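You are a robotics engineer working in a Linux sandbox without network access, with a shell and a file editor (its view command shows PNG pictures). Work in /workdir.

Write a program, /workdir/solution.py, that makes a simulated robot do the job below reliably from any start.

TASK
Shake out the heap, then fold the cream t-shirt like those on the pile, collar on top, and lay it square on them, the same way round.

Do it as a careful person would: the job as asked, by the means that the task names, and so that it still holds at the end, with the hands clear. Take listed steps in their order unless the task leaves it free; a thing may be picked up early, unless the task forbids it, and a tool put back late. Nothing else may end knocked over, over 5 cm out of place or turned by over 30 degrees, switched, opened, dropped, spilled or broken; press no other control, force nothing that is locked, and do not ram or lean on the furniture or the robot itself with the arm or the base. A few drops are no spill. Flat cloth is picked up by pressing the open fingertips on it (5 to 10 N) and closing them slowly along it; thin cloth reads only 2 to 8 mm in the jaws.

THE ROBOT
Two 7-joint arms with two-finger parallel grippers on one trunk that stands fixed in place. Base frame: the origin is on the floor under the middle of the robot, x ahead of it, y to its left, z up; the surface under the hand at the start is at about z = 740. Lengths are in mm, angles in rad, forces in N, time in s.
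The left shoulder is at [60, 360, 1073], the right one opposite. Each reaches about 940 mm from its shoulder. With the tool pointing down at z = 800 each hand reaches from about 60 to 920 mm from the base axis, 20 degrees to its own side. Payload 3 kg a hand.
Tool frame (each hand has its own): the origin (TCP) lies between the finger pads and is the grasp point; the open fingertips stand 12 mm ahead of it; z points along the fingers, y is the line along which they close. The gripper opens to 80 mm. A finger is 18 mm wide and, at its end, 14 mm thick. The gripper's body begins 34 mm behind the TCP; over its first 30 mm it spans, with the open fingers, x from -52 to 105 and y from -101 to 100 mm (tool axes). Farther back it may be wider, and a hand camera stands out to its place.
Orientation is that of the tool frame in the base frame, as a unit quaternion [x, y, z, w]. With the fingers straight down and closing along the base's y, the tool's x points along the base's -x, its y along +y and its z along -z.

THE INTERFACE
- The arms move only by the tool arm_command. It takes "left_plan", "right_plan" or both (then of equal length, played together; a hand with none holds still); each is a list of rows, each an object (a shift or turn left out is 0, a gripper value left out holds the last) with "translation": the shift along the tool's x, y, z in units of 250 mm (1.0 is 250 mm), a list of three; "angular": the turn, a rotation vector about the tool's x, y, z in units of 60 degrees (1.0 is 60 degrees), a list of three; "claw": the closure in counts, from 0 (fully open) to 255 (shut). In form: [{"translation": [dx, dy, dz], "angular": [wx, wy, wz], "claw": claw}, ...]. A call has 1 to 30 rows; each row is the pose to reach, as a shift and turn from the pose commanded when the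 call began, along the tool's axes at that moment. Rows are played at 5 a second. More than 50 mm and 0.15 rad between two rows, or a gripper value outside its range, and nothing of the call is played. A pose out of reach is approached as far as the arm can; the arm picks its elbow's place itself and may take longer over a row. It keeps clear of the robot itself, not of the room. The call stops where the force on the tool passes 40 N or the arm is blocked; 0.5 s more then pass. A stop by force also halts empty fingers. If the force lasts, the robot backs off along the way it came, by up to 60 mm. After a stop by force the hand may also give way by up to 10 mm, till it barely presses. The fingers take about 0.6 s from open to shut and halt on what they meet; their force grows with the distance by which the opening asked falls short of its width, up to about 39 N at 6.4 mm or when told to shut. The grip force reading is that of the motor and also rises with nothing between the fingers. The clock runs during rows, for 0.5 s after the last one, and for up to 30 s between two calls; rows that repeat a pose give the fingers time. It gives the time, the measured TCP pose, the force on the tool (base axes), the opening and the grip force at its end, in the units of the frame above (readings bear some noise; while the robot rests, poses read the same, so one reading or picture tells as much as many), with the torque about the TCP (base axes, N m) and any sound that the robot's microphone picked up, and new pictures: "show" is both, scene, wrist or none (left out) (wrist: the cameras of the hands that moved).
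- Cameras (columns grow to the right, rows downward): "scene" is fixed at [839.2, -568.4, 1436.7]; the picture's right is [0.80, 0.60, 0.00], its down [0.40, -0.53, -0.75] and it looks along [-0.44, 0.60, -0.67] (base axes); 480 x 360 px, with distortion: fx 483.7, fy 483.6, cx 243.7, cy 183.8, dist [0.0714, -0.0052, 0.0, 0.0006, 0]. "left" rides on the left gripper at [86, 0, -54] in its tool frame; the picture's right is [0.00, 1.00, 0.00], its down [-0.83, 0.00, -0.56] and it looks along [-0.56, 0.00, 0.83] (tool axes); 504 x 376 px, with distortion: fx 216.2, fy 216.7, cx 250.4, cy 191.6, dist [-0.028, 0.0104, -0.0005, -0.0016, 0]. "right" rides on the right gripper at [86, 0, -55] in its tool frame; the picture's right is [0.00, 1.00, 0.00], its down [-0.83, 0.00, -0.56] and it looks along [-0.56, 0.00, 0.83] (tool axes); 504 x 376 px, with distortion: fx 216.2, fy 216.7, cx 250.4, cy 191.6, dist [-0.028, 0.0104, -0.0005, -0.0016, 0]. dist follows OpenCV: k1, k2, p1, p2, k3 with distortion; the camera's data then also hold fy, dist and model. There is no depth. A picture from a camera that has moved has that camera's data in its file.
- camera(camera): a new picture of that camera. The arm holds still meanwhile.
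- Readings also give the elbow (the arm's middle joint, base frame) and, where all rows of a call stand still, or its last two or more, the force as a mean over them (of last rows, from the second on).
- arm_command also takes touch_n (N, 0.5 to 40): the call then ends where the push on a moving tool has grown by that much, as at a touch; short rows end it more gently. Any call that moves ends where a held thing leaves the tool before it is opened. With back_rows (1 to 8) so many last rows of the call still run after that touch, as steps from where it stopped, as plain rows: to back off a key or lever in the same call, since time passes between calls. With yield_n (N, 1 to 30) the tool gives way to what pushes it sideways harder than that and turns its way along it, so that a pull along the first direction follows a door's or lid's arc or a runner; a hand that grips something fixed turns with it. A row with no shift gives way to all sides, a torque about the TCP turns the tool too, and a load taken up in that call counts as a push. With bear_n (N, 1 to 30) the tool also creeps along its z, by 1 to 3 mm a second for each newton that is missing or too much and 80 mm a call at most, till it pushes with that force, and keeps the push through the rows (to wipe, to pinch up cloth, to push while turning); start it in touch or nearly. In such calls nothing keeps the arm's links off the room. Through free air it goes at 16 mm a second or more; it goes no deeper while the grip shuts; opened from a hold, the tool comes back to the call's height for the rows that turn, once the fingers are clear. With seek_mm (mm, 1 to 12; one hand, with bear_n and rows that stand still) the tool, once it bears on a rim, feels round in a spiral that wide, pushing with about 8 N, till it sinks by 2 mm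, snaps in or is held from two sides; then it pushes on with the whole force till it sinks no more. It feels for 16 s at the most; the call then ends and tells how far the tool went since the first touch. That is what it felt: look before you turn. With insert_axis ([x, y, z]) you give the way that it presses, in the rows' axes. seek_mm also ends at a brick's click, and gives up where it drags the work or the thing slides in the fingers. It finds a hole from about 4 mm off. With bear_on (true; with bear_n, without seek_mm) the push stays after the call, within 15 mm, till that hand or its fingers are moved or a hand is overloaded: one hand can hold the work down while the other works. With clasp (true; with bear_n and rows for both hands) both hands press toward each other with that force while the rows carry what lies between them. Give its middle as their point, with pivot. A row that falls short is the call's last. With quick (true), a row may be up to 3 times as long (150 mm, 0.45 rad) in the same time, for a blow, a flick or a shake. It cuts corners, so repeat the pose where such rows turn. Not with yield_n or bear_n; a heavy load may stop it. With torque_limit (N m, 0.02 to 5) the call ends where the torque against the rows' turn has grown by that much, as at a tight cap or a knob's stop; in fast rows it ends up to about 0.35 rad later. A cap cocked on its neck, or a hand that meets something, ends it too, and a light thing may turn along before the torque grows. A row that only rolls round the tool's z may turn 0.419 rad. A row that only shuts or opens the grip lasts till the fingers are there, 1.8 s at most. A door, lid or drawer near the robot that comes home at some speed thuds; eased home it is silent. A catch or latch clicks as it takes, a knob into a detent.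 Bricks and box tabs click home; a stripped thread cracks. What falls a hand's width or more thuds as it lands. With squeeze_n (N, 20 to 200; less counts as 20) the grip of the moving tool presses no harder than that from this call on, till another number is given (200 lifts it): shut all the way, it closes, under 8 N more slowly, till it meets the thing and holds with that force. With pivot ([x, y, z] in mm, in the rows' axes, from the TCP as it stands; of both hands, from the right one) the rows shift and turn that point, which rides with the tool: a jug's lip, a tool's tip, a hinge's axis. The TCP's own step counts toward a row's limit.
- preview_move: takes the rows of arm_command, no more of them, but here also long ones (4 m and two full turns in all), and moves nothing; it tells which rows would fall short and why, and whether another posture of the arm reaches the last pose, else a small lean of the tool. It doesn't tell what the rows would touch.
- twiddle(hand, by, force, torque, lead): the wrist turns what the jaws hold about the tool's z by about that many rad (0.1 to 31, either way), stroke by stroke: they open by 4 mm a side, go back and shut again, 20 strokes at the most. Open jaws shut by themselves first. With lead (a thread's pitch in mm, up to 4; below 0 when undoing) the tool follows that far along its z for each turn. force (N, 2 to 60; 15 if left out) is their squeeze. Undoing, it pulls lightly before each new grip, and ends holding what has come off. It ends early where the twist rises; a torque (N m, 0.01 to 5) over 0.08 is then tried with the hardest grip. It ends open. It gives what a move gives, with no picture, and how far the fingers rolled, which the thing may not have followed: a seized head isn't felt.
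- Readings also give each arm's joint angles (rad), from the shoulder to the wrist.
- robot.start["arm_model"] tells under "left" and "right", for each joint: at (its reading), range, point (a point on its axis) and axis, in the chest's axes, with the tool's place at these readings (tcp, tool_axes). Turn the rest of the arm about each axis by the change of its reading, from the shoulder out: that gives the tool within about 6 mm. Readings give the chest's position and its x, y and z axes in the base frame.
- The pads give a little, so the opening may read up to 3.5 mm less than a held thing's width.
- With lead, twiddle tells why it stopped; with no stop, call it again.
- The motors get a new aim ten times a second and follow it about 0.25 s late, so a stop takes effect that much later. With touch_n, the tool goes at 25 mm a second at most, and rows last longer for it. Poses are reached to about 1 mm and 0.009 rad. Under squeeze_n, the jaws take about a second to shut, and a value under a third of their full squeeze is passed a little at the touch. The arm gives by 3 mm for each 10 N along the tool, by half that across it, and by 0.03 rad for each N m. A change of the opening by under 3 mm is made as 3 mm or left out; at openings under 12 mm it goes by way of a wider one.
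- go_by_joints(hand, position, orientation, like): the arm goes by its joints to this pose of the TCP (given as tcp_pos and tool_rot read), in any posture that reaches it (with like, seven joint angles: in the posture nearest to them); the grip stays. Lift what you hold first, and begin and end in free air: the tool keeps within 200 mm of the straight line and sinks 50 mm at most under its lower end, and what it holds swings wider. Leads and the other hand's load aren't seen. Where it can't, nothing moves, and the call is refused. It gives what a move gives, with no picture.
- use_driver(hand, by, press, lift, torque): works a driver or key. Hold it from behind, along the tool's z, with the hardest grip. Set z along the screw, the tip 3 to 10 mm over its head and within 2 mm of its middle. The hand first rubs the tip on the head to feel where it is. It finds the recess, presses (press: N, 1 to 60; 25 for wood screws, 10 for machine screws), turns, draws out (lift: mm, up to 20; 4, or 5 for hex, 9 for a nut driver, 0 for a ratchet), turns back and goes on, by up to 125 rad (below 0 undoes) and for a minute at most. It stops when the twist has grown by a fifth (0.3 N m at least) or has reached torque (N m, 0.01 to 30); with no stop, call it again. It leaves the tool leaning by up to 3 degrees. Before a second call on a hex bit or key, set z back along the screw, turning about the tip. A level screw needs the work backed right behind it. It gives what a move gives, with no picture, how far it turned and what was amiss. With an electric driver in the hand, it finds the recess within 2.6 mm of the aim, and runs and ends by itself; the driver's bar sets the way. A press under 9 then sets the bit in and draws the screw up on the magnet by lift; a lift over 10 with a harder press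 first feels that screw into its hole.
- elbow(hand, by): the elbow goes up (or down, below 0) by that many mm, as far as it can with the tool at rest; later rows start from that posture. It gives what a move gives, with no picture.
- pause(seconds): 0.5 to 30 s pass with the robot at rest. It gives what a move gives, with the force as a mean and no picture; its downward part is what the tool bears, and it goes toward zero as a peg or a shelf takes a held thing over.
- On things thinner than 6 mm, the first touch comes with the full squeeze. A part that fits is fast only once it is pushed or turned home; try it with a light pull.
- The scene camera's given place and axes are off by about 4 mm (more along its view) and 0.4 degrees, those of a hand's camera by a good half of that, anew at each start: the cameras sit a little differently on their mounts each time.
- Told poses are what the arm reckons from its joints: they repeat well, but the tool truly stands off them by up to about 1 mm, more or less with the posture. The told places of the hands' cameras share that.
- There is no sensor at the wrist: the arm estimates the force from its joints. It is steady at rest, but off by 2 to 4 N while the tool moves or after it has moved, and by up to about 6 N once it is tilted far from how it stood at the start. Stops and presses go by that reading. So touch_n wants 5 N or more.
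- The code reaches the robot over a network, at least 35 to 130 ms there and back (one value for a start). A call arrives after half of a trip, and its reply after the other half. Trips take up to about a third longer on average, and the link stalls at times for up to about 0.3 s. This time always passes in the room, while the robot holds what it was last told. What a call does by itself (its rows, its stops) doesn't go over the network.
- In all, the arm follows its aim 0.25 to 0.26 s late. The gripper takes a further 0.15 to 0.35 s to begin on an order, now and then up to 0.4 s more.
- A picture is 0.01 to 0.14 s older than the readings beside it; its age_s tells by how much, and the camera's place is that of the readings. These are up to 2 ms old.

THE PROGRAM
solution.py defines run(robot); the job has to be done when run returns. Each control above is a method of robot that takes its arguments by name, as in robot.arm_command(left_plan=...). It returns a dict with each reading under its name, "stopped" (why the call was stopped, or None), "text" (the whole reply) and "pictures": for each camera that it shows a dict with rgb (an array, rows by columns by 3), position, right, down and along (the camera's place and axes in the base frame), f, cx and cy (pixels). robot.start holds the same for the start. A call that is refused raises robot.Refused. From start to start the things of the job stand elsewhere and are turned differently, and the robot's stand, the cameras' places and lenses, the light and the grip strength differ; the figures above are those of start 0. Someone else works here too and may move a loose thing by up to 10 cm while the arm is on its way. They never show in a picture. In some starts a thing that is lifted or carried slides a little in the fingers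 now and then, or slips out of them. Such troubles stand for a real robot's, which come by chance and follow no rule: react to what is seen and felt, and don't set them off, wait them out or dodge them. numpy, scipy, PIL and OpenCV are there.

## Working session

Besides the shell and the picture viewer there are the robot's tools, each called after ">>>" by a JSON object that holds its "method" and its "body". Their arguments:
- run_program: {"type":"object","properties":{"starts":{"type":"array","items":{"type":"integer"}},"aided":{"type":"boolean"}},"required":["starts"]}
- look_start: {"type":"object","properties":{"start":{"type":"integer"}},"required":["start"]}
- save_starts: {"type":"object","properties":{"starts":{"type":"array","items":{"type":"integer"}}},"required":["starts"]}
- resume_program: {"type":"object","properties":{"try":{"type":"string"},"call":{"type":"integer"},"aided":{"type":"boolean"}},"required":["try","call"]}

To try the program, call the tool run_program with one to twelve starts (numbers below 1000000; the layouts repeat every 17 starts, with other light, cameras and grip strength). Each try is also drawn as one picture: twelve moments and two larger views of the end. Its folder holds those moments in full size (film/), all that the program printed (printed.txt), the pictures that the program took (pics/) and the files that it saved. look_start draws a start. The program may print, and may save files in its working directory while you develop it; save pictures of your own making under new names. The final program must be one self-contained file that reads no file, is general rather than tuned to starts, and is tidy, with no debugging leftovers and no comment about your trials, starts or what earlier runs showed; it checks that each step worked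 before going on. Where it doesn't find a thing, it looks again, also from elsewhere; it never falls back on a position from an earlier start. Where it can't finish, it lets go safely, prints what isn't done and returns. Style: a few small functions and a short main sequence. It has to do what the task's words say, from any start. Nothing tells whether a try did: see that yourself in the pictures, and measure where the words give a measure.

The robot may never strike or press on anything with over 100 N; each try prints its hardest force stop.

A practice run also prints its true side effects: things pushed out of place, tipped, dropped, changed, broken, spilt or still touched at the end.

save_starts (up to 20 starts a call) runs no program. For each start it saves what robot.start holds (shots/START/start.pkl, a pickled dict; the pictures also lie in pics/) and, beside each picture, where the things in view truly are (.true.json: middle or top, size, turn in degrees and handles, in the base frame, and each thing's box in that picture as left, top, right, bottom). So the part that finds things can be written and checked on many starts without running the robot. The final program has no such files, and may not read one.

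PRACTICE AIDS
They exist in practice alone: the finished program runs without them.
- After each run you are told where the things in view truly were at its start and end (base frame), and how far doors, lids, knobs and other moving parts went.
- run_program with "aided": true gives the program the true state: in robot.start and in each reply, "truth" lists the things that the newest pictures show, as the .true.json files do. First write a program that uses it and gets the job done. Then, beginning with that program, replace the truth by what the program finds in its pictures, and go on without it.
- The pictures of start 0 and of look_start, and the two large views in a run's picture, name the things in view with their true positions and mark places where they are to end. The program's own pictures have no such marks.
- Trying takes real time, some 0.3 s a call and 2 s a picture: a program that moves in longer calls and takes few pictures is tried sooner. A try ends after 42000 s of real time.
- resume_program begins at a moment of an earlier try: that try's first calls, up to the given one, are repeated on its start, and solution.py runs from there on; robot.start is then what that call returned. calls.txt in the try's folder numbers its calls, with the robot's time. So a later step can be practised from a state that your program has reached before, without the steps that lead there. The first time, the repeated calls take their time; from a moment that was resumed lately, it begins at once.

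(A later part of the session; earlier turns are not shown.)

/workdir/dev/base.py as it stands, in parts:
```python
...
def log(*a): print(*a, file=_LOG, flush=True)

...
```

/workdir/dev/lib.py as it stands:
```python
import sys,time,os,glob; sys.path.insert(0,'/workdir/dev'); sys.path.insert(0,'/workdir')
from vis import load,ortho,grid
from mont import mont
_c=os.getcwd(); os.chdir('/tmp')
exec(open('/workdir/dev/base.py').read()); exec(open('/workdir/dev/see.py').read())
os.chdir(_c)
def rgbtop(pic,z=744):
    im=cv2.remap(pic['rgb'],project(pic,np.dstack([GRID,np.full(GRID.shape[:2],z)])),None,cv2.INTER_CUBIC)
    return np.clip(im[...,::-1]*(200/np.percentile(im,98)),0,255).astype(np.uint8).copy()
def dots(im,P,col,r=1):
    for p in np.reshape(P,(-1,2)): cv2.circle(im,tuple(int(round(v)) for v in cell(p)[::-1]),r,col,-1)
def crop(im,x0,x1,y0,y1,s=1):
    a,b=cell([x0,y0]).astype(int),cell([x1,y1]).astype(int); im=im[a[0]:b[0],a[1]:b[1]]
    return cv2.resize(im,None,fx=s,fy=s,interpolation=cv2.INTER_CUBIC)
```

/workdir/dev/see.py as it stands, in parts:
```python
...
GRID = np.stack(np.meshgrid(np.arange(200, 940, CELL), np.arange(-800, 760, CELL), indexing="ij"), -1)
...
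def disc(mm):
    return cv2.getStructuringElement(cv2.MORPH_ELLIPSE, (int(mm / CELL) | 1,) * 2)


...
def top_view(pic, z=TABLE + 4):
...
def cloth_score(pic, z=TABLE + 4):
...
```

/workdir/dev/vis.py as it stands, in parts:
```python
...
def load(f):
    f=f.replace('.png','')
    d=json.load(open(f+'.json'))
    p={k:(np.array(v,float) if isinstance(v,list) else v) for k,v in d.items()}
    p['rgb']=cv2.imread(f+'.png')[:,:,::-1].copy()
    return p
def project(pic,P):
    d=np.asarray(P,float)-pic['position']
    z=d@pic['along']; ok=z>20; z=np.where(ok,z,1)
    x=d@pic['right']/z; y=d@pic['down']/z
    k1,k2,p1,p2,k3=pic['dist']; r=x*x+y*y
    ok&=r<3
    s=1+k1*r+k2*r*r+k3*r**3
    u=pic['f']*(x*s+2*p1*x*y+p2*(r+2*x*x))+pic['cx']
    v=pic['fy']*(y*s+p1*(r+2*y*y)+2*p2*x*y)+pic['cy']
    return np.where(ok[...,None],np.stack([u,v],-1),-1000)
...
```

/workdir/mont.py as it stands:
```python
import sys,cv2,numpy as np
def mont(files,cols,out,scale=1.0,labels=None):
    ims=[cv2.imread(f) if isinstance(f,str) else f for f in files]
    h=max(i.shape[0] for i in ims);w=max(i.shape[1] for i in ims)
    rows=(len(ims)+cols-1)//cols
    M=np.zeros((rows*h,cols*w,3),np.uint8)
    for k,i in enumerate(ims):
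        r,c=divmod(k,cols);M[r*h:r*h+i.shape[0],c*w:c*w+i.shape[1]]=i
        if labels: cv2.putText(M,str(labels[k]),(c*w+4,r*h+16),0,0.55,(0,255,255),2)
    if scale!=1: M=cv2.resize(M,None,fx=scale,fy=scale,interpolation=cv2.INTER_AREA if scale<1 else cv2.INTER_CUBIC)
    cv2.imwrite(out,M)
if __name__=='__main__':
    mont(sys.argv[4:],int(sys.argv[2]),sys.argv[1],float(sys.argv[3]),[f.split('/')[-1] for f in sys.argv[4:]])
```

View /tmp/a.png

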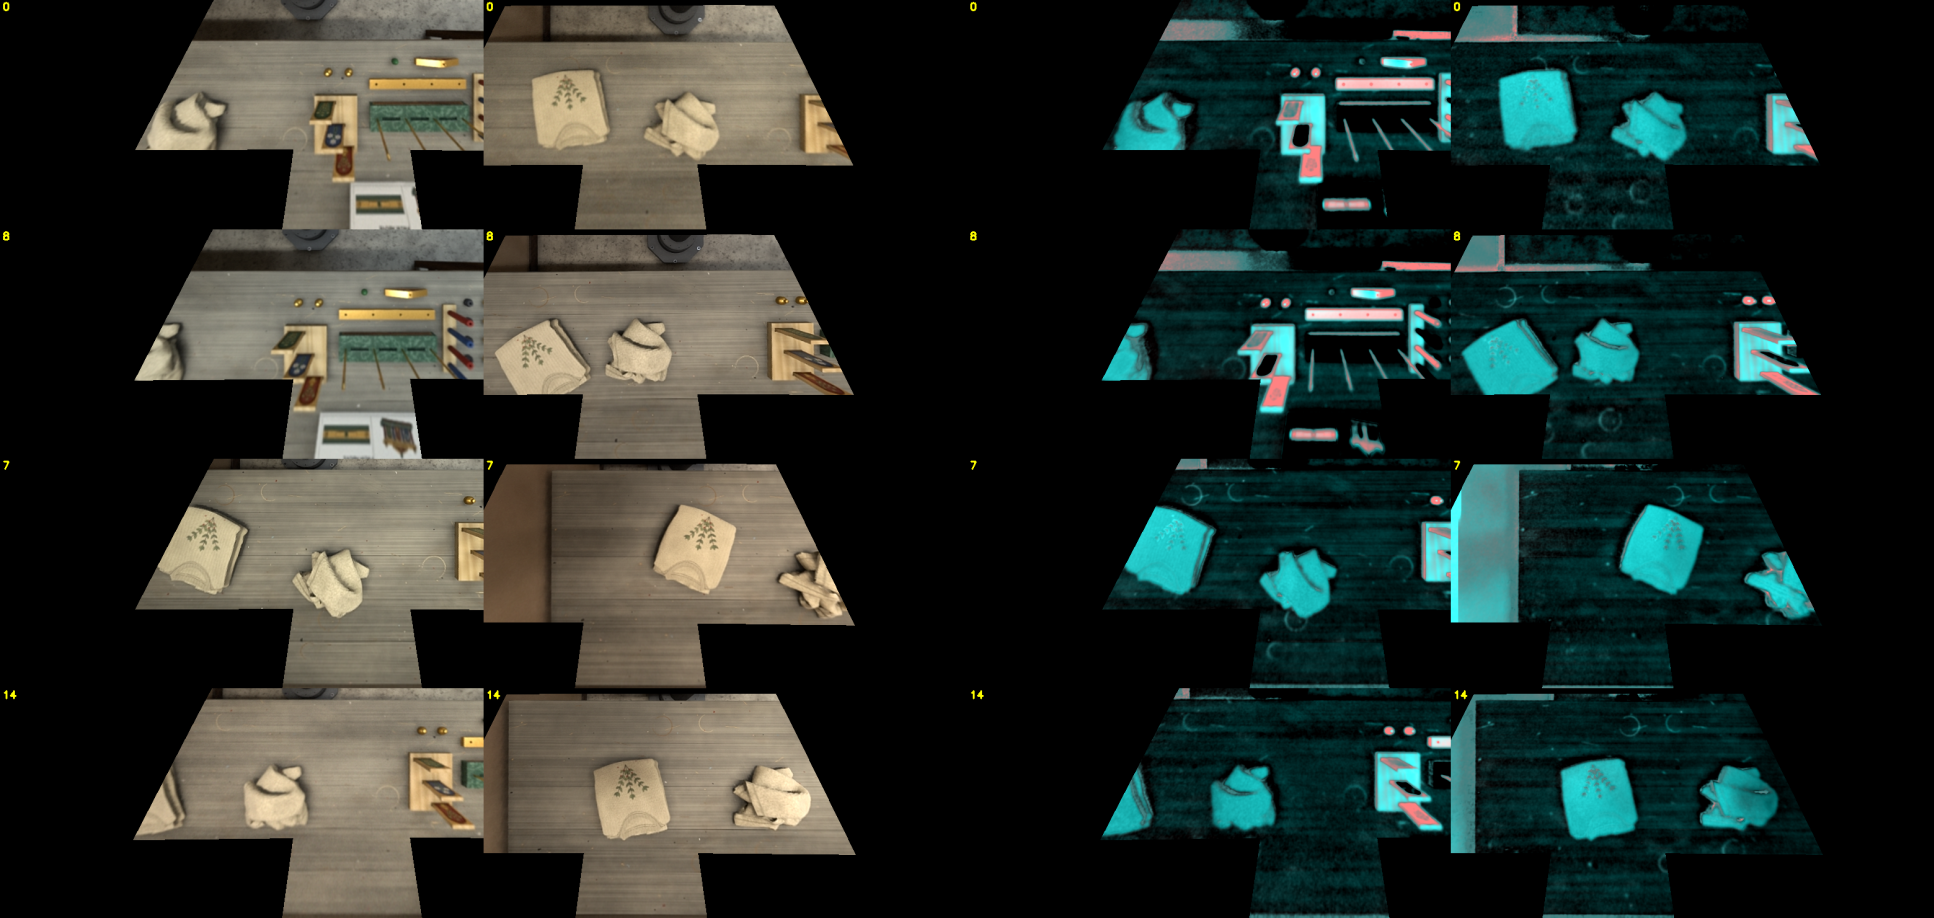

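```bash
cd /workdir && cat > /tmp/sv.py <<'E'
exec(open('/workdir/dev/lib.py').read())
GP={0:(524,257),1:(424,357),2:(474,657),3:(474,207),4:(424,657),5:(474,307),6:(474,657),7:(424,707),8:(524,157),9:(424,607),10:(424,707),11:(424,557),12:(424,357),13:(424,557),14:(424,557),15:(424,657),16:(424,357)}
for d in sorted(glob.glob('/workdir/runs/019_*')+glob.glob('/workdir/runs/020_*')):
    n=int(d.split('start')[1]); P=[load(f) for f in sorted(glob.glob(d+'/pics/*.png'))[3:5]]
    x0=GP[n%17][0]-189
    V=[top_view(p,740) for p in P]
    prof=0
    for l,y,ins in V:
        g=np.where(ins[3:]&ins[:-3],abs(l[3:]-l[:-3]),np.nan)
        prof=prof+np.nan_to_num(np.nanmedian(g[:110],axis=1))
    o=np.argsort(-prof); best=o[0]; second=[i for i in o if abs(i-best)>5][0]
    out=f'{n:3d} x0 {x0} found {GRID[best,0,0]+3:.0f} {prof[best]:.2f} second {GRID[second,0,0]+3:.0f} {prof[second]:.2f} |'
    for p,(l,y,ins) in zip(P,V):
        s,ins=cloth_score(p)
        m=cv2.morphologyEx(((s>.45)&(GRID[...,0]>x0+10)&(GRID[...,0]<x0+600)).astype(np.uint8),cv2.MORPH_OPEN,disc(14))
        lab,k=ndimage.label(m); bare=ins&(s<.2)&(GRID[...,0]>x0+10)
        for i in range(1,k+1):
            q=lab==i
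            if q.sum()*4>5000: out+=f' y{GRID[q][:,1].mean():.0f}:a{q.sum()*4/1000:.0f},Y{np.median(y[q])-np.median(y[bare]):.2f},L{np.median(l[q])-np.median(l[bare]):.2f}'
        out+=' |'
    print(out)
E
python3 /tmp/sv.py 2>&1 | grep -v Warn | grep -v nanmed
```

```text
  0 x0 335 found 331 1.00 second 315 0.25 | y738:a9,Y0.24,L-0.04 y547:a13,Y0.62,L0.08 y287:a32,Y0.26,L0.09 y-204:a25,Y0.09,L0.37 y423:a6,Y0.42,L-0.33 | y-525:a53,Y0.09,L0.38 y-150:a32,Y0.08,L0.42 y276:a21,Y0.26,L0.24 |
 10 x0 235 found 235 0.49 second 221 0.19 | y712:a18,Y0.26,L0.25 y326:a30,Y0.07,L0.43 y-90:a42,Y0.09,L0.39 | y-689:a102,Y0.20,L-0.39 y-41:a51,Y0.08,L0.60 y283:a9,Y0.10,L0.37 |
 11 x0 235 found 231 0.38 second 219 0.20 | y606:a33,Y0.24,L0.19 y42:a30,Y0.06,L0.39 y-225:a36,Y0.07,L0.30 | y-764:a29,Y0.18,L-0.37 y-204:a50,Y0.07,L0.52 y41:a17,Y0.08,L0.45 |
 13 x0 235 found 235 0.44 second 223 0.18 | y-181:a25,Y0.09,L0.29 y603:a32,Y0.25,L0.21 y128:a30,Y0.07,L0.41 | y-761:a33,Y0.19,L-0.42 y-187:a51,Y0.09,L0.41 y151:a32,Y0.08,L0.55 |
 14 x0 235 found 237 0.56 second 225 0.22 | y603:a32,Y0.24,L0.19 y92:a28,Y0.06,L0.42 y-290:a11,Y0.07,L0.28 | y-764:a29,Y0.17,L-0.38 y-326:a51,Y0.08,L0.41 y112:a26,Y0.07,L0.54 |
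 15 x0 235 found 237 0.51 second 225 0.22 | y685:a28,Y0.25,L0.21 y-192:a47,Y0.09,L0.33 y243:a29,Y0.07,L0.44 | y-714:a78,Y0.19,L-0.39 y-159:a51,Y0.08,L0.54 y245:a27,Y0.09,L0.46 |
  2 x0 285 found 287 0.62 second 247 0.20 | y-212:a38,Y0.08,L0.35 y688:a26,Y0.27,L0.12 y213:a28,Y0.07,L0.42 | y-715:a74,Y0.18,L-0.31 y-199:a52,Y0.08,L0.49 y237:a33,Y0.08,L0.53 |
  3 x0 285 found 287 1.09 second 249 0.13 | y699:a12,Y0.25,L-0.12 y495:a13,Y0.58,L0.31 y235:a31,Y0.26,L0.17 y-275:a15,Y0.10,L0.37 | y-627:a53,Y0.10,L0.37 y236:a27,Y0.26,L0.19 y-284:a32,Y0.09,L0.38 |
  4 x0 235 found 235 0.49 second 223 0.20 | y685:a27,Y0.24,L0.24 y-215:a42,Y0.08,L0.26 y231:a29,Y0.07,L0.39 | y-713:a79,Y0.20,L-0.35 y-178:a49,Y0.07,L0.52 y244:a28,Y0.07,L0.50 |
  6 x0 285 found 281 0.34 second 243 0.15 | y-197:a46,Y0.09,L0.28 y688:a26,Y0.27,L0.16 y184:a30,Y0.08,L0.40 | y-712:a75,Y0.20,L-0.29 y-168:a50,Y0.08,L0.56 y210:a34,Y0.08,L0.53 |
  7 x0 235 found 235 0.57 second 223 0.19 | y-153:a48,Y0.09,L0.31 y712:a18,Y0.26,L0.24 y274:a32,Y0.08,L0.40 | y-689:a101,Y0.21,L-0.40 y-120:a52,Y0.08,L0.55 y269:a24,Y0.10,L0.42 |
  9 x0 235 found 237 0.36 second 223 0.20 | y656:a33,Y0.26,L0.20 y119:a30,Y0.07,L0.42 y-251:a15,Y0.09,L0.23 | y-742:a52,Y0.18,L-0.20 y-291:a50,Y0.10,L0.39 y133:a29,Y0.08,L0.52 |
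 12 x0 235 found 233 0.41 second 221 0.16 | y623:a11,Y0.50,L0.43 y392:a29,Y0.24,L0.25 y-164:a29,Y0.08,L0.36 | y-573:a54,Y0.10,L0.33 y-120:a34,Y0.08,L0.46 |
 15 x0 235 found 237 0.50 second 225 0.22 | y685:a28,Y0.25,L0.21 y-192:a47,Y0.09,L0.33 y243:a29,Y0.07,L0.44 | y-714:a78,Y0.19,L-0.39 y-159:a51,Y0.08,L0.54 y245:a27,Y0.09,L0.46 |
 16 x0 235 found 235 0.47 second 221 0.20 | y622:a10,Y0.52,L0.48 y389:a29,Y0.25,L0.29 y-86:a30,Y0.08,L0.40 | y-445:a51,Y0.10,L0.33 y-53:a31,Y0.09,L0.44 |
 18 x0 235 found 231 0.45 second 219 0.14 | y624:a11,Y0.34,L0.55 y392:a29,Y0.24,L0.26 y-83:a28,Y0.08,L0.39 | y-447:a51,Y0.10,L0.33 y-57:a30,Y0.08,L0.45 |
 21 x0 235 found 233 0.41 second 221 0.13 | y688:a26,Y0.24,L0.20 y-205:a44,Y0.08,L0.29 y237:a29,Y0.06,L0.40 | y-714:a78,Y0.19,L-0.29 y-178:a51,Y0.08,L0.52 y244:a26,Y0.08,L0.47 |
 31 x0 235 found 231 0.66 second 217 0.29 | y606:a32,Y0.25,L0.20 y93:a28,Y0.06,L0.44 y-282:a10,Y0.07,L0.28 | y-770:a23,Y0.17,L-0.40 y-334:a50,Y0.09,L0.41 y99:a24,Y0.07,L0.51 |
 38 x0 235 found 237 0.49 second 225 0.21 | y689:a26,Y0.26,L0.20 y-205:a43,Y0.09,L0.31 y237:a30,Y0.07,L0.42 | y-711:a80,Y0.20,L-0.28 y-179:a51,Y0.09,L0.54 y244:a28,Y0.09,L0.49 |
 48 x0 235 found 235 0.53 second 223 0.24 | y603:a33,Y0.26,L0.23 y87:a31,Y0.07,L0.43 y-284:a11,Y0.09,L0.25 | y-762:a32,Y0.19,L-0.47 y-328:a51,Y0.10,L0.40 y122:a34,Y0.08,L0.56 |
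  5 x0 285 found 283 0.92 second 245 0.16 | y593:a13,Y0.59,L0.34 y339:a30,Y0.26,L0.23 y-194:a27,Y0.09,L0.35 | y292:a7,Y0.27,L0.17 y-155:a31,Y0.08,L0.46 y-563:a42,Y0.10,L0.39 |
  6 x0 285 found 281 0.34 second 243 0.15 | y-196:a45,Y0.09,L0.28 y688:a26,Y0.27,L0.17 y184:a30,Y0.08,L0.40 | y-712:a75,Y0.20,L-0.29 y-167:a50,Y0.08,L0.56 y210:a34,Y0.08,L0.54 |
 65 x0 235 found 237 0.43 second 225 0.17 | y600:a32,Y0.25,L0.20 y92:a30,Y0.08,L0.42 y-283:a10,Y0.09,L0.26 | y-755:a39,Y0.20,L-0.33 y-325:a50,Y0.09,L0.42 y123:a34,Y0.08,L0.57 |
  8 x0 335 found 333 1.60 second 313 0.30 | y658:a13,Y0.24,L-0.17 y447:a13,Y0.61,L0.09 y185:a33,Y0.27,L0.00 y-285:a14,Y0.10,L0.29 y318:a6,Y0.44,L-0.31 | y-297:a29,Y0.07,L0.42 y-613:a49,Y0.08,L0.41 y213:a36,Y0.27,L0.08 |
```

```bash
mkdir -p /workdir/src && cd /workdir && cat > src/1_base.py <<'E'
"""Shake out the cream t-shirt, fold it and lay it square on the pile.

Lengths are in mm and angles in degrees. A pose on the table is (x, y, heading of the collar).
A point of the shirt is (u, v): u to the left of its middle, v down from the collar.
An attitude of a hand is (yaw, lean along x, lean along y), all 0 for fingers straight down.
"""
import cv2
import numpy as np
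from scipy import ndimage
from scipy.spatial.transform import Rotation

HANDS = ("left", "right")
SIDE = {"left": 1, "right": -1}
OTHER = {"left": "right", "right": "left"}
ARM_BASE = {h: np.array([60, 360 * SIDE[h], 1073.0]) for h in HANDS}
OPEN, SHUT = 80, 0

TABLE, PILE_TOP, TABLE_DEPTH = 740, 781, 700
PILE_WIDTH, PILE_LENGTH = 215, 244
SHIRT_LENGTH, HALF_BODY = 478, 173
NECK_TO_SLEEVE = np.array([[0, 15], [30, 12], [56, 1], [72, 13], [160, 54], [215, 86], [267, 125], [226, 214]], float)


class Setback(Exception):
    """A step did not turn out as it should."""


# ---------------------------------------------------------------- geometry

def vec(*values):
    return np.array(values, float)


def norm(v):
    return np.linalg.norm(v, axis=-1)


def at(p, z):
    return vec(p[0], p[1], z)


def way(angle):
    return np.stack([np.cos(np.radians(angle)), np.sin(np.radians(angle))], -1)


def heading(d):
    return np.degrees(np.arctan2(d[..., 1], d[..., 0]))


def wrap(angle, middle=0, span=360):
    return (angle - middle + span / 2) % span + middle - span / 2


def place(points, pose):
    """Where points (u, v) of a shirt lie on the table, for one pose or for many."""
    u, v = np.reshape(points, (-1, 2)).T[..., None]
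    return pose[..., None, :2] + u * way(pose[..., 2:] + 90) - v * way(pose[..., 2:])


def local(points, pose):
    """The (u, v) of points on the table."""
    d = points - pose[:2]
    return d @ way(pose[2] + 90), -d @ way(pose[2])


def rectangle(width, start, end):
    return np.array([[-width / 2, start], [width / 2, start], [width / 2, end], [-width / 2, end], [-width / 2, start]])


def trace(line, step):
    """Evenly spaced points along a line."""
    run = np.r_[0, np.cumsum(norm(np.diff(line, axis=0)))]
    return np.stack([np.interp(np.arange(0, run[-1], step), run, c) for c in np.transpose(line)], 1)


def grid(*ranges):
    return np.stack(np.meshgrid(*ranges, indexing="ij"), -1)


E
cat > src/3_see.py <<'E'
# ---------------------------------------------------------------- seeing

CELL = 2.0
GRID = grid(np.arange(200, 940, CELL), np.arange(-800, 760, CELL))


def project(pic, points):
    d = points - np.asarray(pic["position"])
    depth = d @ pic["along"]
    x, y = (d @ pic[axis] / np.maximum(depth, 1) for axis in ("right", "down"))
    k1, k2, p1, p2, k3 = pic["dist"]
    r = np.minimum(x * x + y * y, 3)
    s = 1 + k1 * r + k2 * r ** 2 + k3 * r ** 3
    column = pic["f"] * (x * s + 2 * p1 * x * y + p2 * (r + 2 * x * x)) + pic["cx"]
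    row = pic["fy"] * (y * s + p1 * (r + 2 * y * y) + 2 * p2 * x * y) + pic["cy"]
    return np.where((depth > 20)[..., None], np.stack([column, row], -1), -99).astype(np.float32)


def top_view(pic, z):
    """A hand camera's picture laid out on the plane z: log colours, and where it shows more than the fingers."""
    pixels = project(pic, np.dstack([GRID, np.full(GRID.shape[:2], z)]))
    height, width = pic["rgb"].shape[:2]
    fingers = (pixels[..., 1] > 0.645 * height) & (abs(pixels[..., 0] - width / 2) > 0.135 * width)
    shown = (pixels > 2).all(-1) & (pixels < [width - 3, 0.94 * height]).all(-1) & ~fingers
    rgb = cv2.remap(pic["rgb"], pixels, None, cv2.INTER_LINEAR).astype(np.float32)
    return np.log(cv2.GaussianBlur(rgb, (0, 0), 0.8) + 2), shown


def local_mean(image, mask, radius):
    small = [cv2.resize(a.astype(np.float32), None, fx=0.2, fy=0.2, interpolation=cv2.INTER_AREA) for a in (image * mask, mask)]
    total, weight = (cv2.GaussianBlur(a, (0, 0), radius / CELL / 5) for a in small)
    return cv2.resize(total / (weight + 1e-9), image.shape[::-1])


def contrast(pic, z):
    """How cloth-like each place is, and how much yellower, lighter and greener than the bare table."""
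    tone, shown = top_view(pic, z)
    layers = tone[..., :2].mean(-1) - tone[..., 2], tone.mean(-1), tone[..., 1] - tone[..., 0]
    near = shown & (GRID[..., 0] > 340) & (norm(GRID - pic["position"][:2]) < 600)
    lit = shown & (layers[1] > np.median(layers[1][near]) - 0.6)
    smooth = local_mean(layers[0], shown, 5)
    counts, tints = np.histogram(smooth[near & lit], np.arange(-0.2, 0.8, 0.005))
    counts = np.convolve(counts, np.hanning(9), "same")
    table_tint = tints[np.argmax(counts[:-22] * np.sqrt(counts[22:] + 0.05 * counts.max()))]
    bare = lit & (abs(smooth - table_tint) < 0.04)
    yellow, light, green = (a - local_mean(a, bare, r) for a, r in zip(layers, (90, 50, 90)))
    tint, shine = np.clip(yellow / 0.11, -0.5, 1.3), np.clip(light / 0.45, -0.3, 1)
    return np.stack([np.minimum((tint + shine) / 2, tint + 0.35), yellow, light, green]) * shown, shown


class View:
    """What some pictures show together of the plane z."""

    def __init__(self, pics, z=TABLE + 4):
        layers, shown = zip(*(contrast(pic, z) for pic in pics))
        weights = [s / (1 + (norm(GRID - pic["position"][:2]) / 350) ** 4) for s, pic in zip(shown, pics)]
        cloth, self.yellow, self.light, green = sum(a * w for a, w in zip(layers, weights)) / (sum(weights) + 1e-9)
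        self.cloth = cloth > 0.45
        self.footprint = self.cloth & np.all([(a[0] > 0.35) | ~s for a, s in zip(layers, shown)], 0)
        self.print = tidy(green - local_mean(green, self.cloth, 60) > 0.06, 4, 4)


def tidy(mask, speck, gap):
    """Drop specks from a mask and close gaps in it."""
    for operation, size in ((cv2.MORPH_OPEN, speck), (cv2.MORPH_CLOSE, gap)):
        disc = cv2.getStructuringElement(cv2.MORPH_ELLIPSE, (int(size / CELL) | 1,) * 2)
        mask = cv2.morphologyEx(mask.astype(np.uint8), operation, disc)
    return mask > 0


def patches(mask, least_area):
    labels, count = ndimage.label(tidy(mask, 10, 0))
    return [labels == k for k in range(1, count + 1) if np.sum(labels == k) * CELL ** 2 > least_area]


def patch_near(mask, near):
    """The patch of the mask that has most of itself near a place."""
    found = patches(mask, 4000)
    if not found:
        raise Setback("no cloth is in view")
    best = max(found, key=lambda patch: np.exp(-(norm(GRID[patch] - near) / 200) ** 2).sum())
    return ndimage.binary_fill_holes(tidy(best, 0, 18))


def sample(image, points):
    return ndimage.map_coordinates(image, np.moveaxis((points - GRID[0, 0]) / CELL, -1, 0), order=1, mode="nearest")


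def distance(mask):
    """Distance from the mask's rim, negative inside it."""
    inner, outer = (cv2.distanceTransform(m.astype(np.uint8), cv2.DIST_L2, 5) for m in (mask, ~mask))
    return cv2.GaussianBlur((outer - inner) * CELL, (0, 0), 1)


def rim(mask):
    contours = cv2.findContours(mask.astype(np.uint8), cv2.RETR_EXTERNAL, cv2.CHAIN_APPROX_NONE)[0]
    columns, rows = max(contours, key=len)[:, 0].T
    return GRID[rows, columns]


def edge_from(mask, start, direction):
    """Where a ray that starts inside the mask leaves it."""
    ray = start + np.arange(600)[:, None] * direction
    return ray[np.argmax(sample(distance(mask), ray) > 0)]


def fit(mask, outline, inner, poses):
    """The pose that lays an outline on the mask's rim with the inner points inside, and its mean error."""
    field = distance(mask)

    def error(pose, cap):
        off_rim = np.minimum(abs(sample(field, place(outline, pose))), cap).mean(-1)
        return off_rim + np.clip(sample(field, place(inner, pose)) + 10, 0, cap).mean(-1)

    best = poses[np.argsort(error(poses, 25))[:40]]
    random = np.random.default_rng(0)
    for spread in (8, 6, 4, 3, 2, 1.5, 1):
        steps = random.normal(0, spread, (len(best), 12, 3)) * [1, 1, 0.4]
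        poses = np.vstack([best, (best[:, None] + steps).reshape(-1, 3)])
        best = poses[np.argsort(error(poses, 12))[:20]]
    return best[0], error(best[0], 12)


def find_front_edge(pics):
    steps = 0
    for pic in pics:
        tone, shown = top_view(pic, TABLE)
        light = np.ma.array(tone.mean(-1), mask=~shown)[:110]
        steps = steps + np.ma.median(abs(light[3:] - light[:-3]), axis=1).filled(0)
    return GRID[np.argmax(steps) + 2, 0, 0]


def find_pile(view, near):
    """The pose of the pile's middle; the print lies on the half away from the collar."""
    mask = patch_near(view.cloth, near)
    printed = GRID[view.print & (distance(mask) < -15)]
    if len(printed) < 20:
        raise Setback("the pile is not in view")
    middle = GRID[mask].mean(0)
    guess = heading(middle - np.median(printed, 0))
    poses = grid([middle[0]], [middle[1]], guess + np.arange(-30, 31, 3)).reshape(-1, 3)
    return fit(mask, trace(rectangle(PILE_WIDTH, -PILE_LENGTH / 2, PILE_LENGTH / 2), 8), [0, 0], poses)


def find_tip(mask, outward=None):
    """The point that sticks out farthest, in a direction or in any, and the heading from it into the cloth."""
    points, body = rim(mask), GRID[mask]
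    reach = norm(points - body.mean(0)) if outward is None else points @ outward
    tip = points[np.argmax(reach)]
    return tip, heading(body[norm(body - tip) < 70].mean(0) - tip)


def find_collar(mask):
    """The shirt's pose from the outline of its collar, its shoulders and one of its sleeves, and the error."""
    poses = np.array([[*(p + 14 * way(a)), a] for p in rim(mask)[::4] for a in range(0, 360, 8)])
    fits = []
    for side in (1, -1):
        outline = np.vstack([trace(NECK_TO_SLEEVE[:5] * [-side, 1], 20), trace(NECK_TO_SLEEVE * [side, 1], 9)])
        fits.append(fit(mask, outline, np.array([[-90, 90], [0, 50], [110, 70], [200, 130]]) * [side, 1], poses))
    return min(fits, key=lambda found: found[1])


E
cat > dev/lib2.py <<'E'
import sys,time,os,glob,json; sys.path.insert(0,'/workdir/dev'); sys.path.insert(0,'/workdir')
from vis import load, grid as gridlines
from mont import mont
for _f in sorted(glob.glob('/workdir/src/[0-9]_*.py')): exec(compile(open(_f).read(),_f,'exec'))
def cell(p): return np.moveaxis((np.asarray(p,float)[...,:2]-GRID[0,0])/CELL,-1,0)
def rgbtop(pic,z=744):
    im=cv2.remap(pic['rgb'],project(pic,np.dstack([GRID,np.full(GRID.shape[:2],z)])),None,cv2.INTER_CUBIC)
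    return np.clip(im[...,::-1]*(200/np.percentile(im,98)),0,255).astype(np.uint8).copy()
def dots(im,P,col,r=1):
    for p in np.reshape(P,(-1,2)): cv2.circle(im,tuple(int(round(v)) for v in cell(p)[::-1]),r,col,-1)
def crop(im,x0,x1,y0,y1,s=1):
    a,b=np.maximum(cell([x0,y0]).astype(int),0),cell([x1,y1]).astype(int); im=im[a[0]:b[0],a[1]:b[1]]
    return cv2.resize(im,None,fx=s,fy=s,interpolation=cv2.INTER_CUBIC)
GP={0:(524,257),1:(424,357),2:(474,657),3:(474,207),4:(424,657),5:(474,307),6:(474,657),7:(424,707),8:(524,157),9:(424,607),10:(424,707),11:(424,557),12:(424,357),13:(424,557),14:(424,557),15:(424,657),16:(424,357)}
PILE={0:(543,-515,-81),1:(477,-438,-108),2:(531,-206,-100),3:(481,-605,-97),4:(580,-185,-93),5:(647,-552,-120),6:(548,-174,-98),7:(482,-125,-111),8:(623,-598,-58),9:(498,-287,-71),10:(598,-57,-69),11:(592,-210,-74),12:(491,-555,-112),13:(419,-190,-108),14:(544,-327,-78),15:(552,-162,-105),16:(498,-436,-104)}
PILE={k:vec(v[0],v[1],v[2]+90) for k,v in PILE.items()}
CUFF={0:(614,-280),1:(651,-167),2:(675,116),3:(590,-403),4:(608,127),5:(650,-269),6:(600,74),7:(567,160),8:(640,-407),9:(533,13),10:(586,217),11:(558,-58),12:(607,-252),13:(588,25),14:(607,-1),15:(604,137),16:(531,-181)}
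def pics(d): return sorted(glob.glob(d+'/pics/*.png'))
E
cat > /tmp/sv.py <<'E'
exec(open('/workdir/dev/lib2.py').read())
ims=[];lab=[];im2=[]
seen=set()
for d in sorted(glob.glob('/workdir/runs/019_*')+glob.glob('/workdir/runs/020_*')):
    n=int(d.split('start')[1]); k=n%17; P=[load(f) for f in pics(d)[3:8]]
    t=time.time()
    v=View(P[4:5],PILE_TOP); pose,err=find_pile(v,PILE[k][:2])
    im=rgbtop(P[4],781); im[v.print]=(255,0,255); dots(im,place(trace(rectangle(215,-122,122),8),pose),(0,0,255),0)
    c=PILE[k]; 
    v=View(P[2:4]); u,w=local(GRID,PILE[k]); m=patch_near(v.footprint&((abs(u)>125)|(abs(w)>140)),vec(*CUFF[k])+[0,110])
    tip,yaw=find_tip(m); pts=rim(m); r=norm(pts-GRID[m].mean(0)); r2=r[norm(pts-tip)>70].max()
    print(n,'pile err',(pose-PILE[k]).round(1),round(err,1),'tip',tip-CUFF[k],round(yaw),round(r.max()),round(r2),round(time.time()-t,1))
    i2=rgbtop(P[3]); dots(i2,rim(m),(0,255,0),0); dots(i2,tip,(0,0,255),2); dots(i2,tip+way(yaw)*30,(0,0,255),1); dots(i2,CUFF[k],(255,0,0),1)
    if k not in seen:
        seen.add(k)
        ims.append(crop(im,c[0]-180,c[0]+180,c[1]-180,c[1]+180,1.6)); lab.append(n)
        c=CUFF[k]; im2.append(crop(i2,c[0]-200,c[0]+160,c[1]-70,c[1]+290,1.6))
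mont(ims,6,'/tmp/a.png',1,lab); mont(im2,6,'/tmp/b.png',1,lab)
E
python3 /tmp/sv.py
```

```text
0 pile err [-19.8   8.2  -4.5] 7.9 tip [20. -2.] 106 121 118 0.4
10 pile err [-13.8  -0.9  -4.2] 7.3 tip [24.  3.] 119 123 119 0.3Traceback (most recent call last):
  File "/tmp/sv.py", line 7, in <module>
    v=View(P[4:5],PILE_TOP); pose,err=find_pile(v,PILE[k][:2])
                                      ~~~~~~~~~^^^^^^^^^^^^^^^
  File "/workdir/src/3_see.py", line 138, in find_pile
    raise Setback("the pile is not in view")
Setback: the pile is not in view
```

View /tmp/a.png

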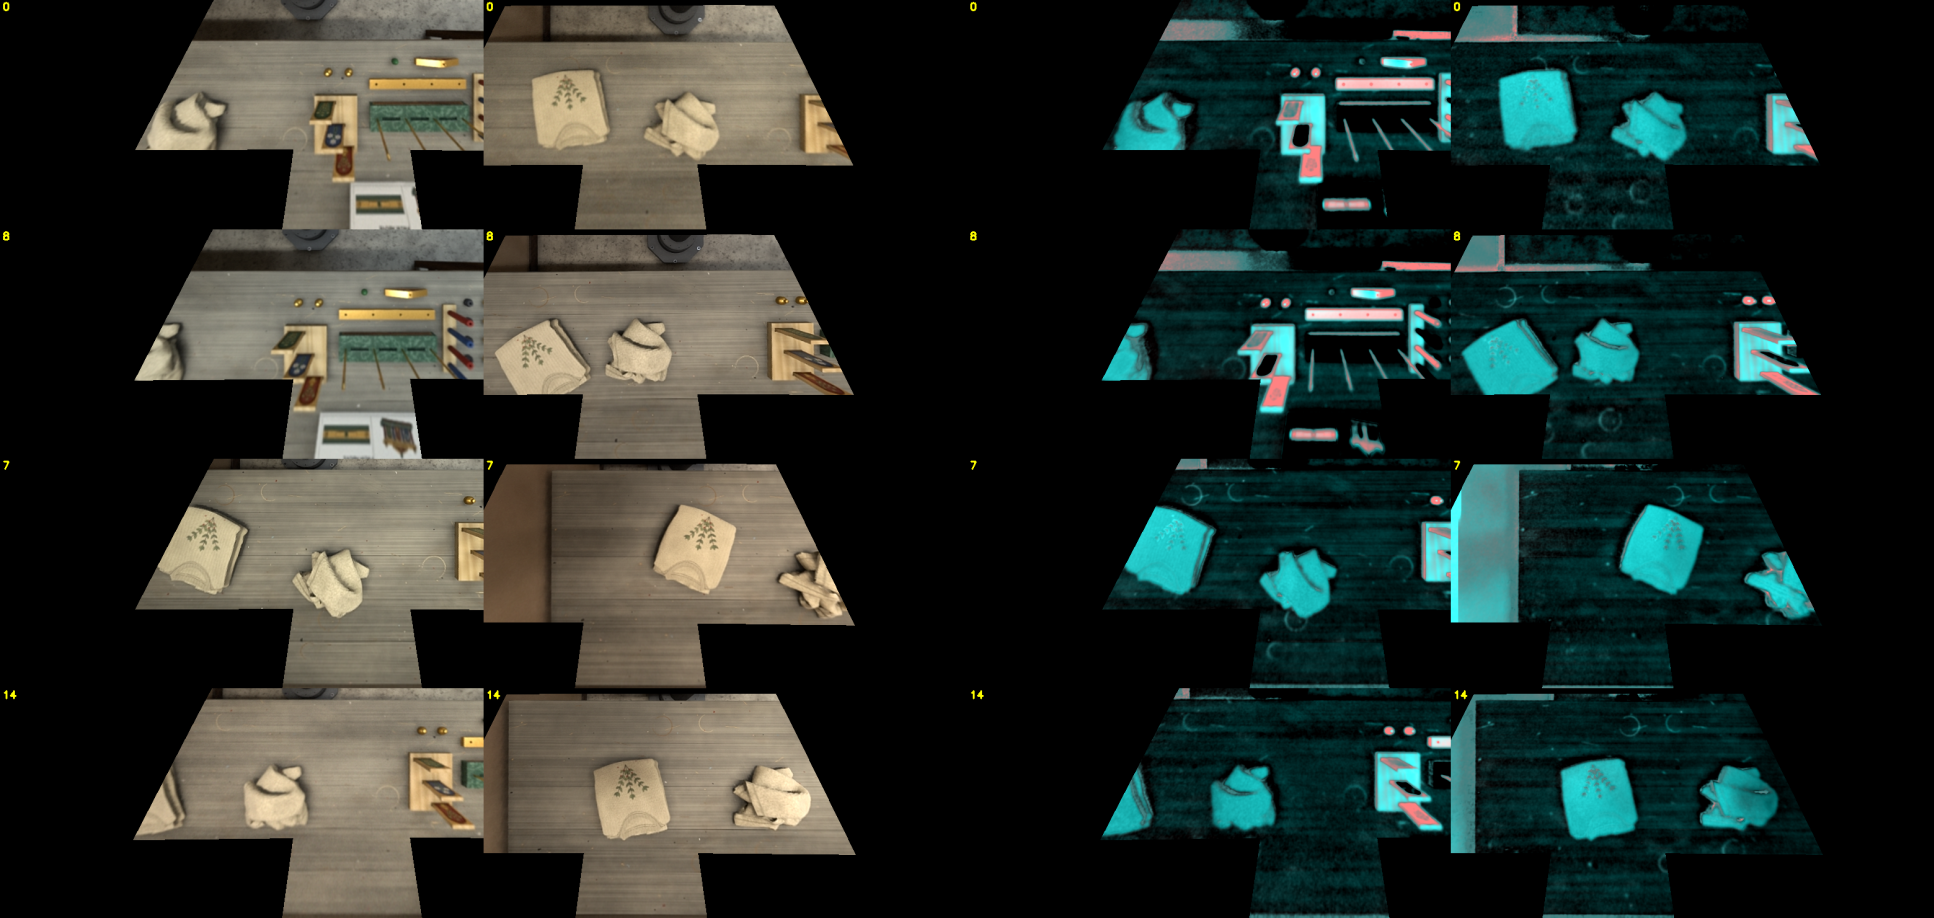

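View /tmp/b.png

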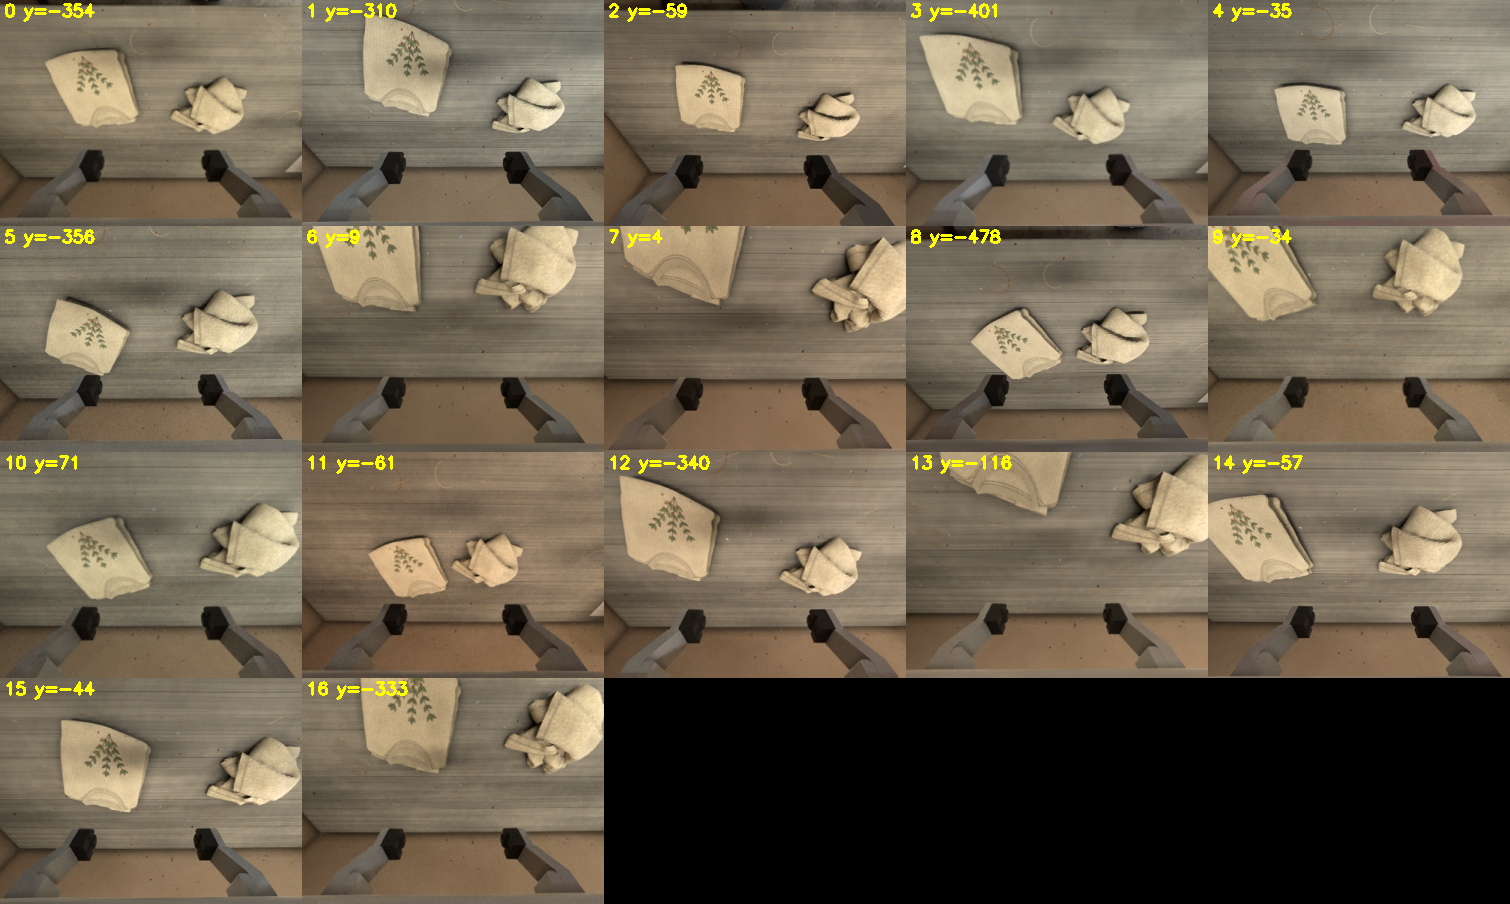

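```bash
cd /workdir && rm /tmp/a.png /tmp/b.png; cat > /tmp/sv.py <<'E'
exec(open('/workdir/dev/lib2.py').read())
ims=[];lab=[]
for d in ['019_start0','019_start10','019_start11','019_start3','020_start5','020_start48']:
    d='/workdir/runs/'+d
    n=int(d.split('start')[1]); k=n%17; P=[load(f) for f in pics(d)[3:8]]
    v=View(P[4:5],PILE_TOP); L,sh=contrast(P[4],781); c=PILE[k]
    im=rgbtop(P[4],781); dots(im,place(trace(rectangle(215,-122,122),8),c),(0,0,255),0); dots(im,rim(patch_near(v.cloth,c[:2])),(0,255,0),0)
    g=L[3]-local_mean(L[3],v.cloth,60)
    g=np.dstack([np.clip(g*1500+60,0,255)]*3).astype(np.uint8)
    ims+= [crop(i,c[0]-180,c[0]+180,c[1]-180,c[1]+180,2) for i in (im,g)]; lab+=[n,n]
mont(ims,4,'/tmp/a.png',1,lab)
E
python3 /tmp/sv.py
```

```text
(no output)
```

View /tmp/a.png

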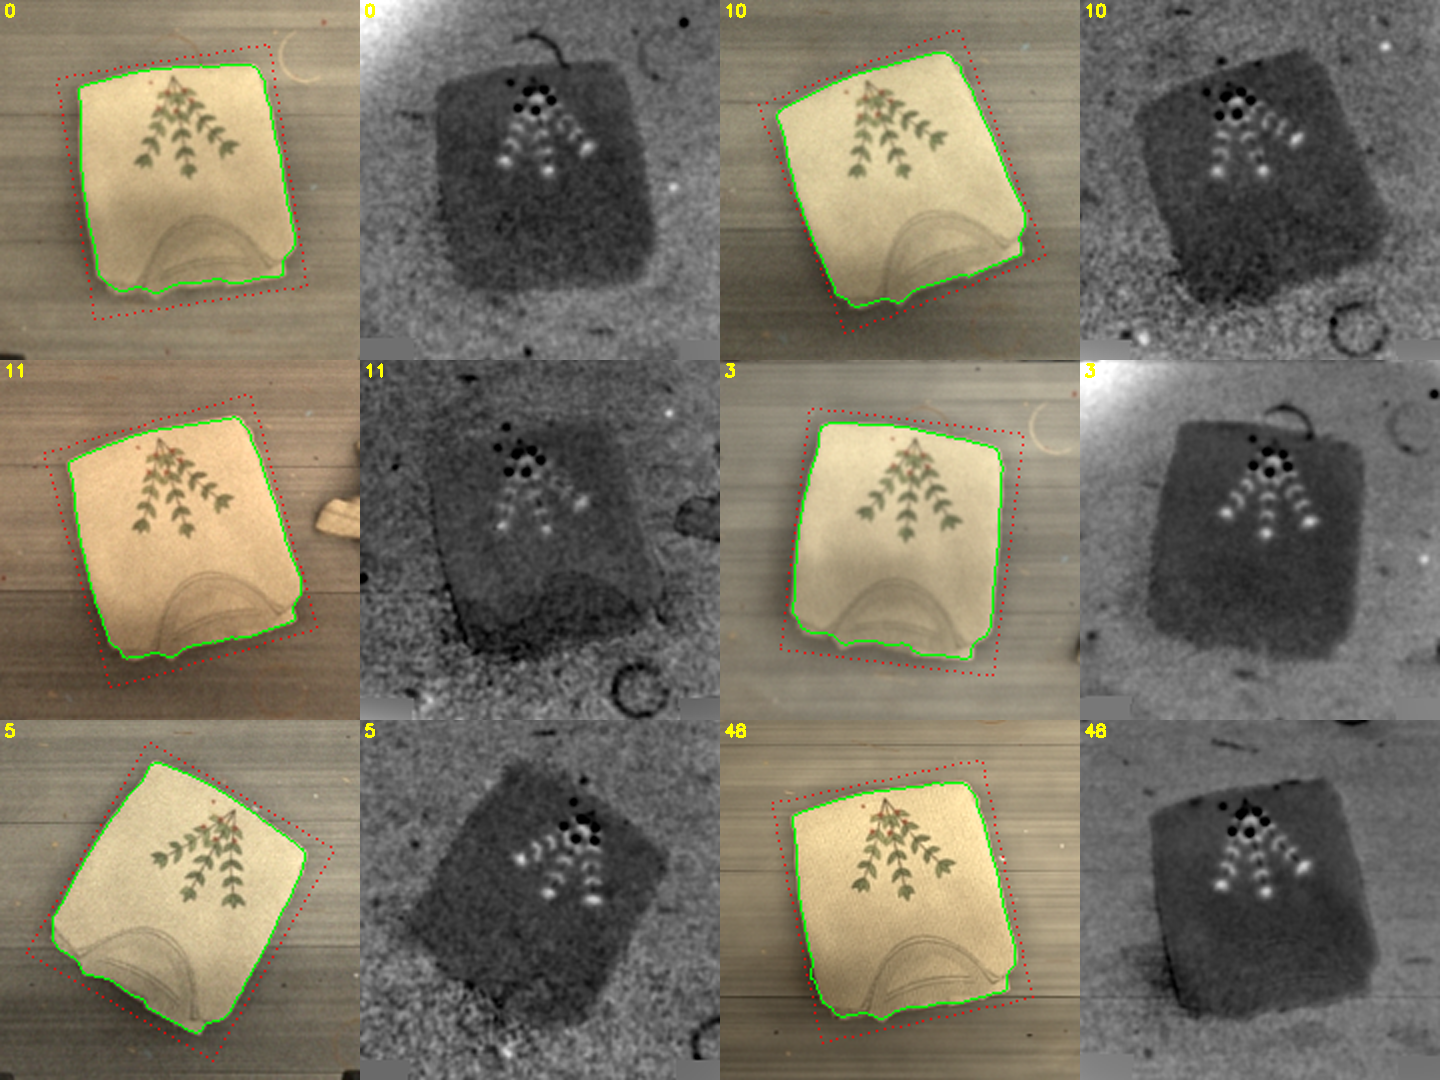

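```bash
cd /workdir && python3 - <<'E'
s=open('src/3_see.py').read()
s=s.replace("""        self.print = tidy(green - local_mean(green, self.cloth, 60) > 0.06, 4, 4)
""","""        greener, lighter = (a - local_mean(a, self.cloth, 25) for a in (green, self.light))
        self.leaves = (greener > 0.02) & (lighter < -0.1) & (distance(tidy(self.cloth, 0, 18)) < -12)
""")
s=s.replace("GRID[view.print & (distance(mask) < -15)]","GRID[view.leaves & mask]")
s=s.replace("trace(rectangle(PILE_WIDTH, -PILE_LENGTH / 2, PILE_LENGTH / 2), 8)","trace(0.91 * rectangle(PILE_WIDTH, -PILE_LENGTH / 2, PILE_LENGTH / 2), 8)")
open('src/3_see.py','w').write(s)
E
cat > /tmp/sv.py <<'E'
exec(open('/workdir/dev/lib2.py').read())
ims=[];lab=[];im2=[]
seen=set()
for d in sorted(glob.glob('/workdir/runs/019_*')+glob.glob('/workdir/runs/020_*')):
    n=int(d.split('start')[1]); k=n%17; P=[load(f) for f in pics(d)[3:8]]
    t=time.time()
    v=View(P[4:5],PILE_TOP); pose,err=find_pile(v,PILE[k][:2]); nl=(v.leaves&(norm(GRID-pose[:2])<130)).sum()
    im=rgbtop(P[4],781); im[v.leaves]=(255,0,255); dots(im,place(trace(rectangle(215,-122,122),8),pose),(0,0,255),0)
    c=PILE[k]; 
    v=View(P[2:4]); u,w=local(GRID,PILE[k]); m=patch_near(v.footprint&((abs(u)>125)|(abs(w)>140)),vec(*CUFF[k])+[0,110])
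    tip,yaw=find_tip(m); pts=rim(m); r=norm(pts-GRID[m].mean(0)); r2=r[norm(pts-tip)>70].max()
    print(n,'pile err',np.round(local(pose[:2],PILE[k]),1),round(pose[2]-c[2],1),round(err,1),nl,'tip',tip-CUFF[k],round(yaw),round(r.max()),round(r2),(v.leaves&m).sum())
    i2=rgbtop(P[3]); dots(i2,rim(m),(0,255,0),0); dots(i2,tip,(0,0,255),2); dots(i2,tip+way(yaw)*30,(0,0,255),1); dots(i2,CUFF[k],(255,0,0),1)
    if k not in seen:
        seen.add(k)
        ims.append(crop(im,c[0]-180,c[0]+180,c[1]-180,c[1]+180,1.6)); lab.append(n)
        c=CUFF[k]; im2.append(crop(i2,c[0]-200,c[0]+160,c[1]-70,c[1]+290,1.6))
mont(ims,6,'/tmp/a.png',1,lab); mont(im2,6,'/tmp/b.png',1,lab)
E
python3 /tmp/sv.py
```

```text
0 pile err [1.6 4. ] -1.2 4.1 348 tip [20. -2.] 106 121 118 0
10 pile err [-1.9  2.4] -2.8 3.8 352 tip [24.  3.] 119 123 119 0
11 pile err [1.5 2.3] -1.6 4.1 274 tip [22. -2.] 105 121 119 0
13 pile err [-1.6  3.9] -0.2 4.1 365 tip [24.  1.] 114 123 119 0
14 pile err [ 1.9 -1.3] -2.8 3.8 377 tip [19. 11.] 126 120 118 0
15 pile err [-5.4  2.4] -1.9 3.7 375 tip [26.  1.] 116 122 118 0
2 pile err [-0.8  1.2] -2.3 3.8 398 tip [21.  6.] 127 121 119 0
3 pile err [-3.1  2.3] -0.1 4.1 371 tip [24. -5.] 103 120 119 0
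4 pile err [0.8 6.1] -0.9 4.1 385 tip [20.  1.] 119 125 120 0
6 pile err [-1.6  3.1] -0.7 3.9 383 tip [22.  2.] 114 121 119 0
7 pile err [-5.6  0.5] -1.9 3.8 387 tip [31. -8.] 99 122 119 0
9 pile err [-6.5  2.9] -2.9 4.2 353 tip [29. -1.] 115 124 119 0
12 pile err [-2.5  1.8] -2.1 3.6 359 tip [23. -2.] 106 123 119 0
15 pile err [-5.3  2.4] -1.7 3.7 381 tip [26.  1.] 116 122 118 0
16 pile err [-2.6  5.6] -1.0 4.0 357 tip [25. -3.] 108 122 120 0
18 pile err [-3.2  6.8] -1.6 3.9 378 tip [23.  1.] 128 124 120 0
21 pile err [-1.2  5.8] -2.0 3.8 331 tip [22.  1.] 116 123 120 0
31 pile err [-3.7  6.6] -1.4 4.0 377 tip [21.  1.] 126 124 121 0
38 pile err [-1.3  4.4] -0.8 3.9 408 tip [26.  1.] 119 123 121 0
48 pile err [-1.1  1.3] -1.8 3.8 388 tip [21. 11.] 128 121 119 0
5 pile err [-4.1  4. ] -1.2 3.7 399 tip [22.  1.] 123 124 119 0
6 pile err [-1.8  2.8] -0.3 3.9 380 tip [22.  2.] 114 122 119 0
65 pile err [3.4 1.6] -0.1 4.2 388 tip [19.  9.] 129 120 119 0
8 pile err [-0.7  4.1] -0.9 3.8 391 tip [22.  3.] 121 120 120 0
```

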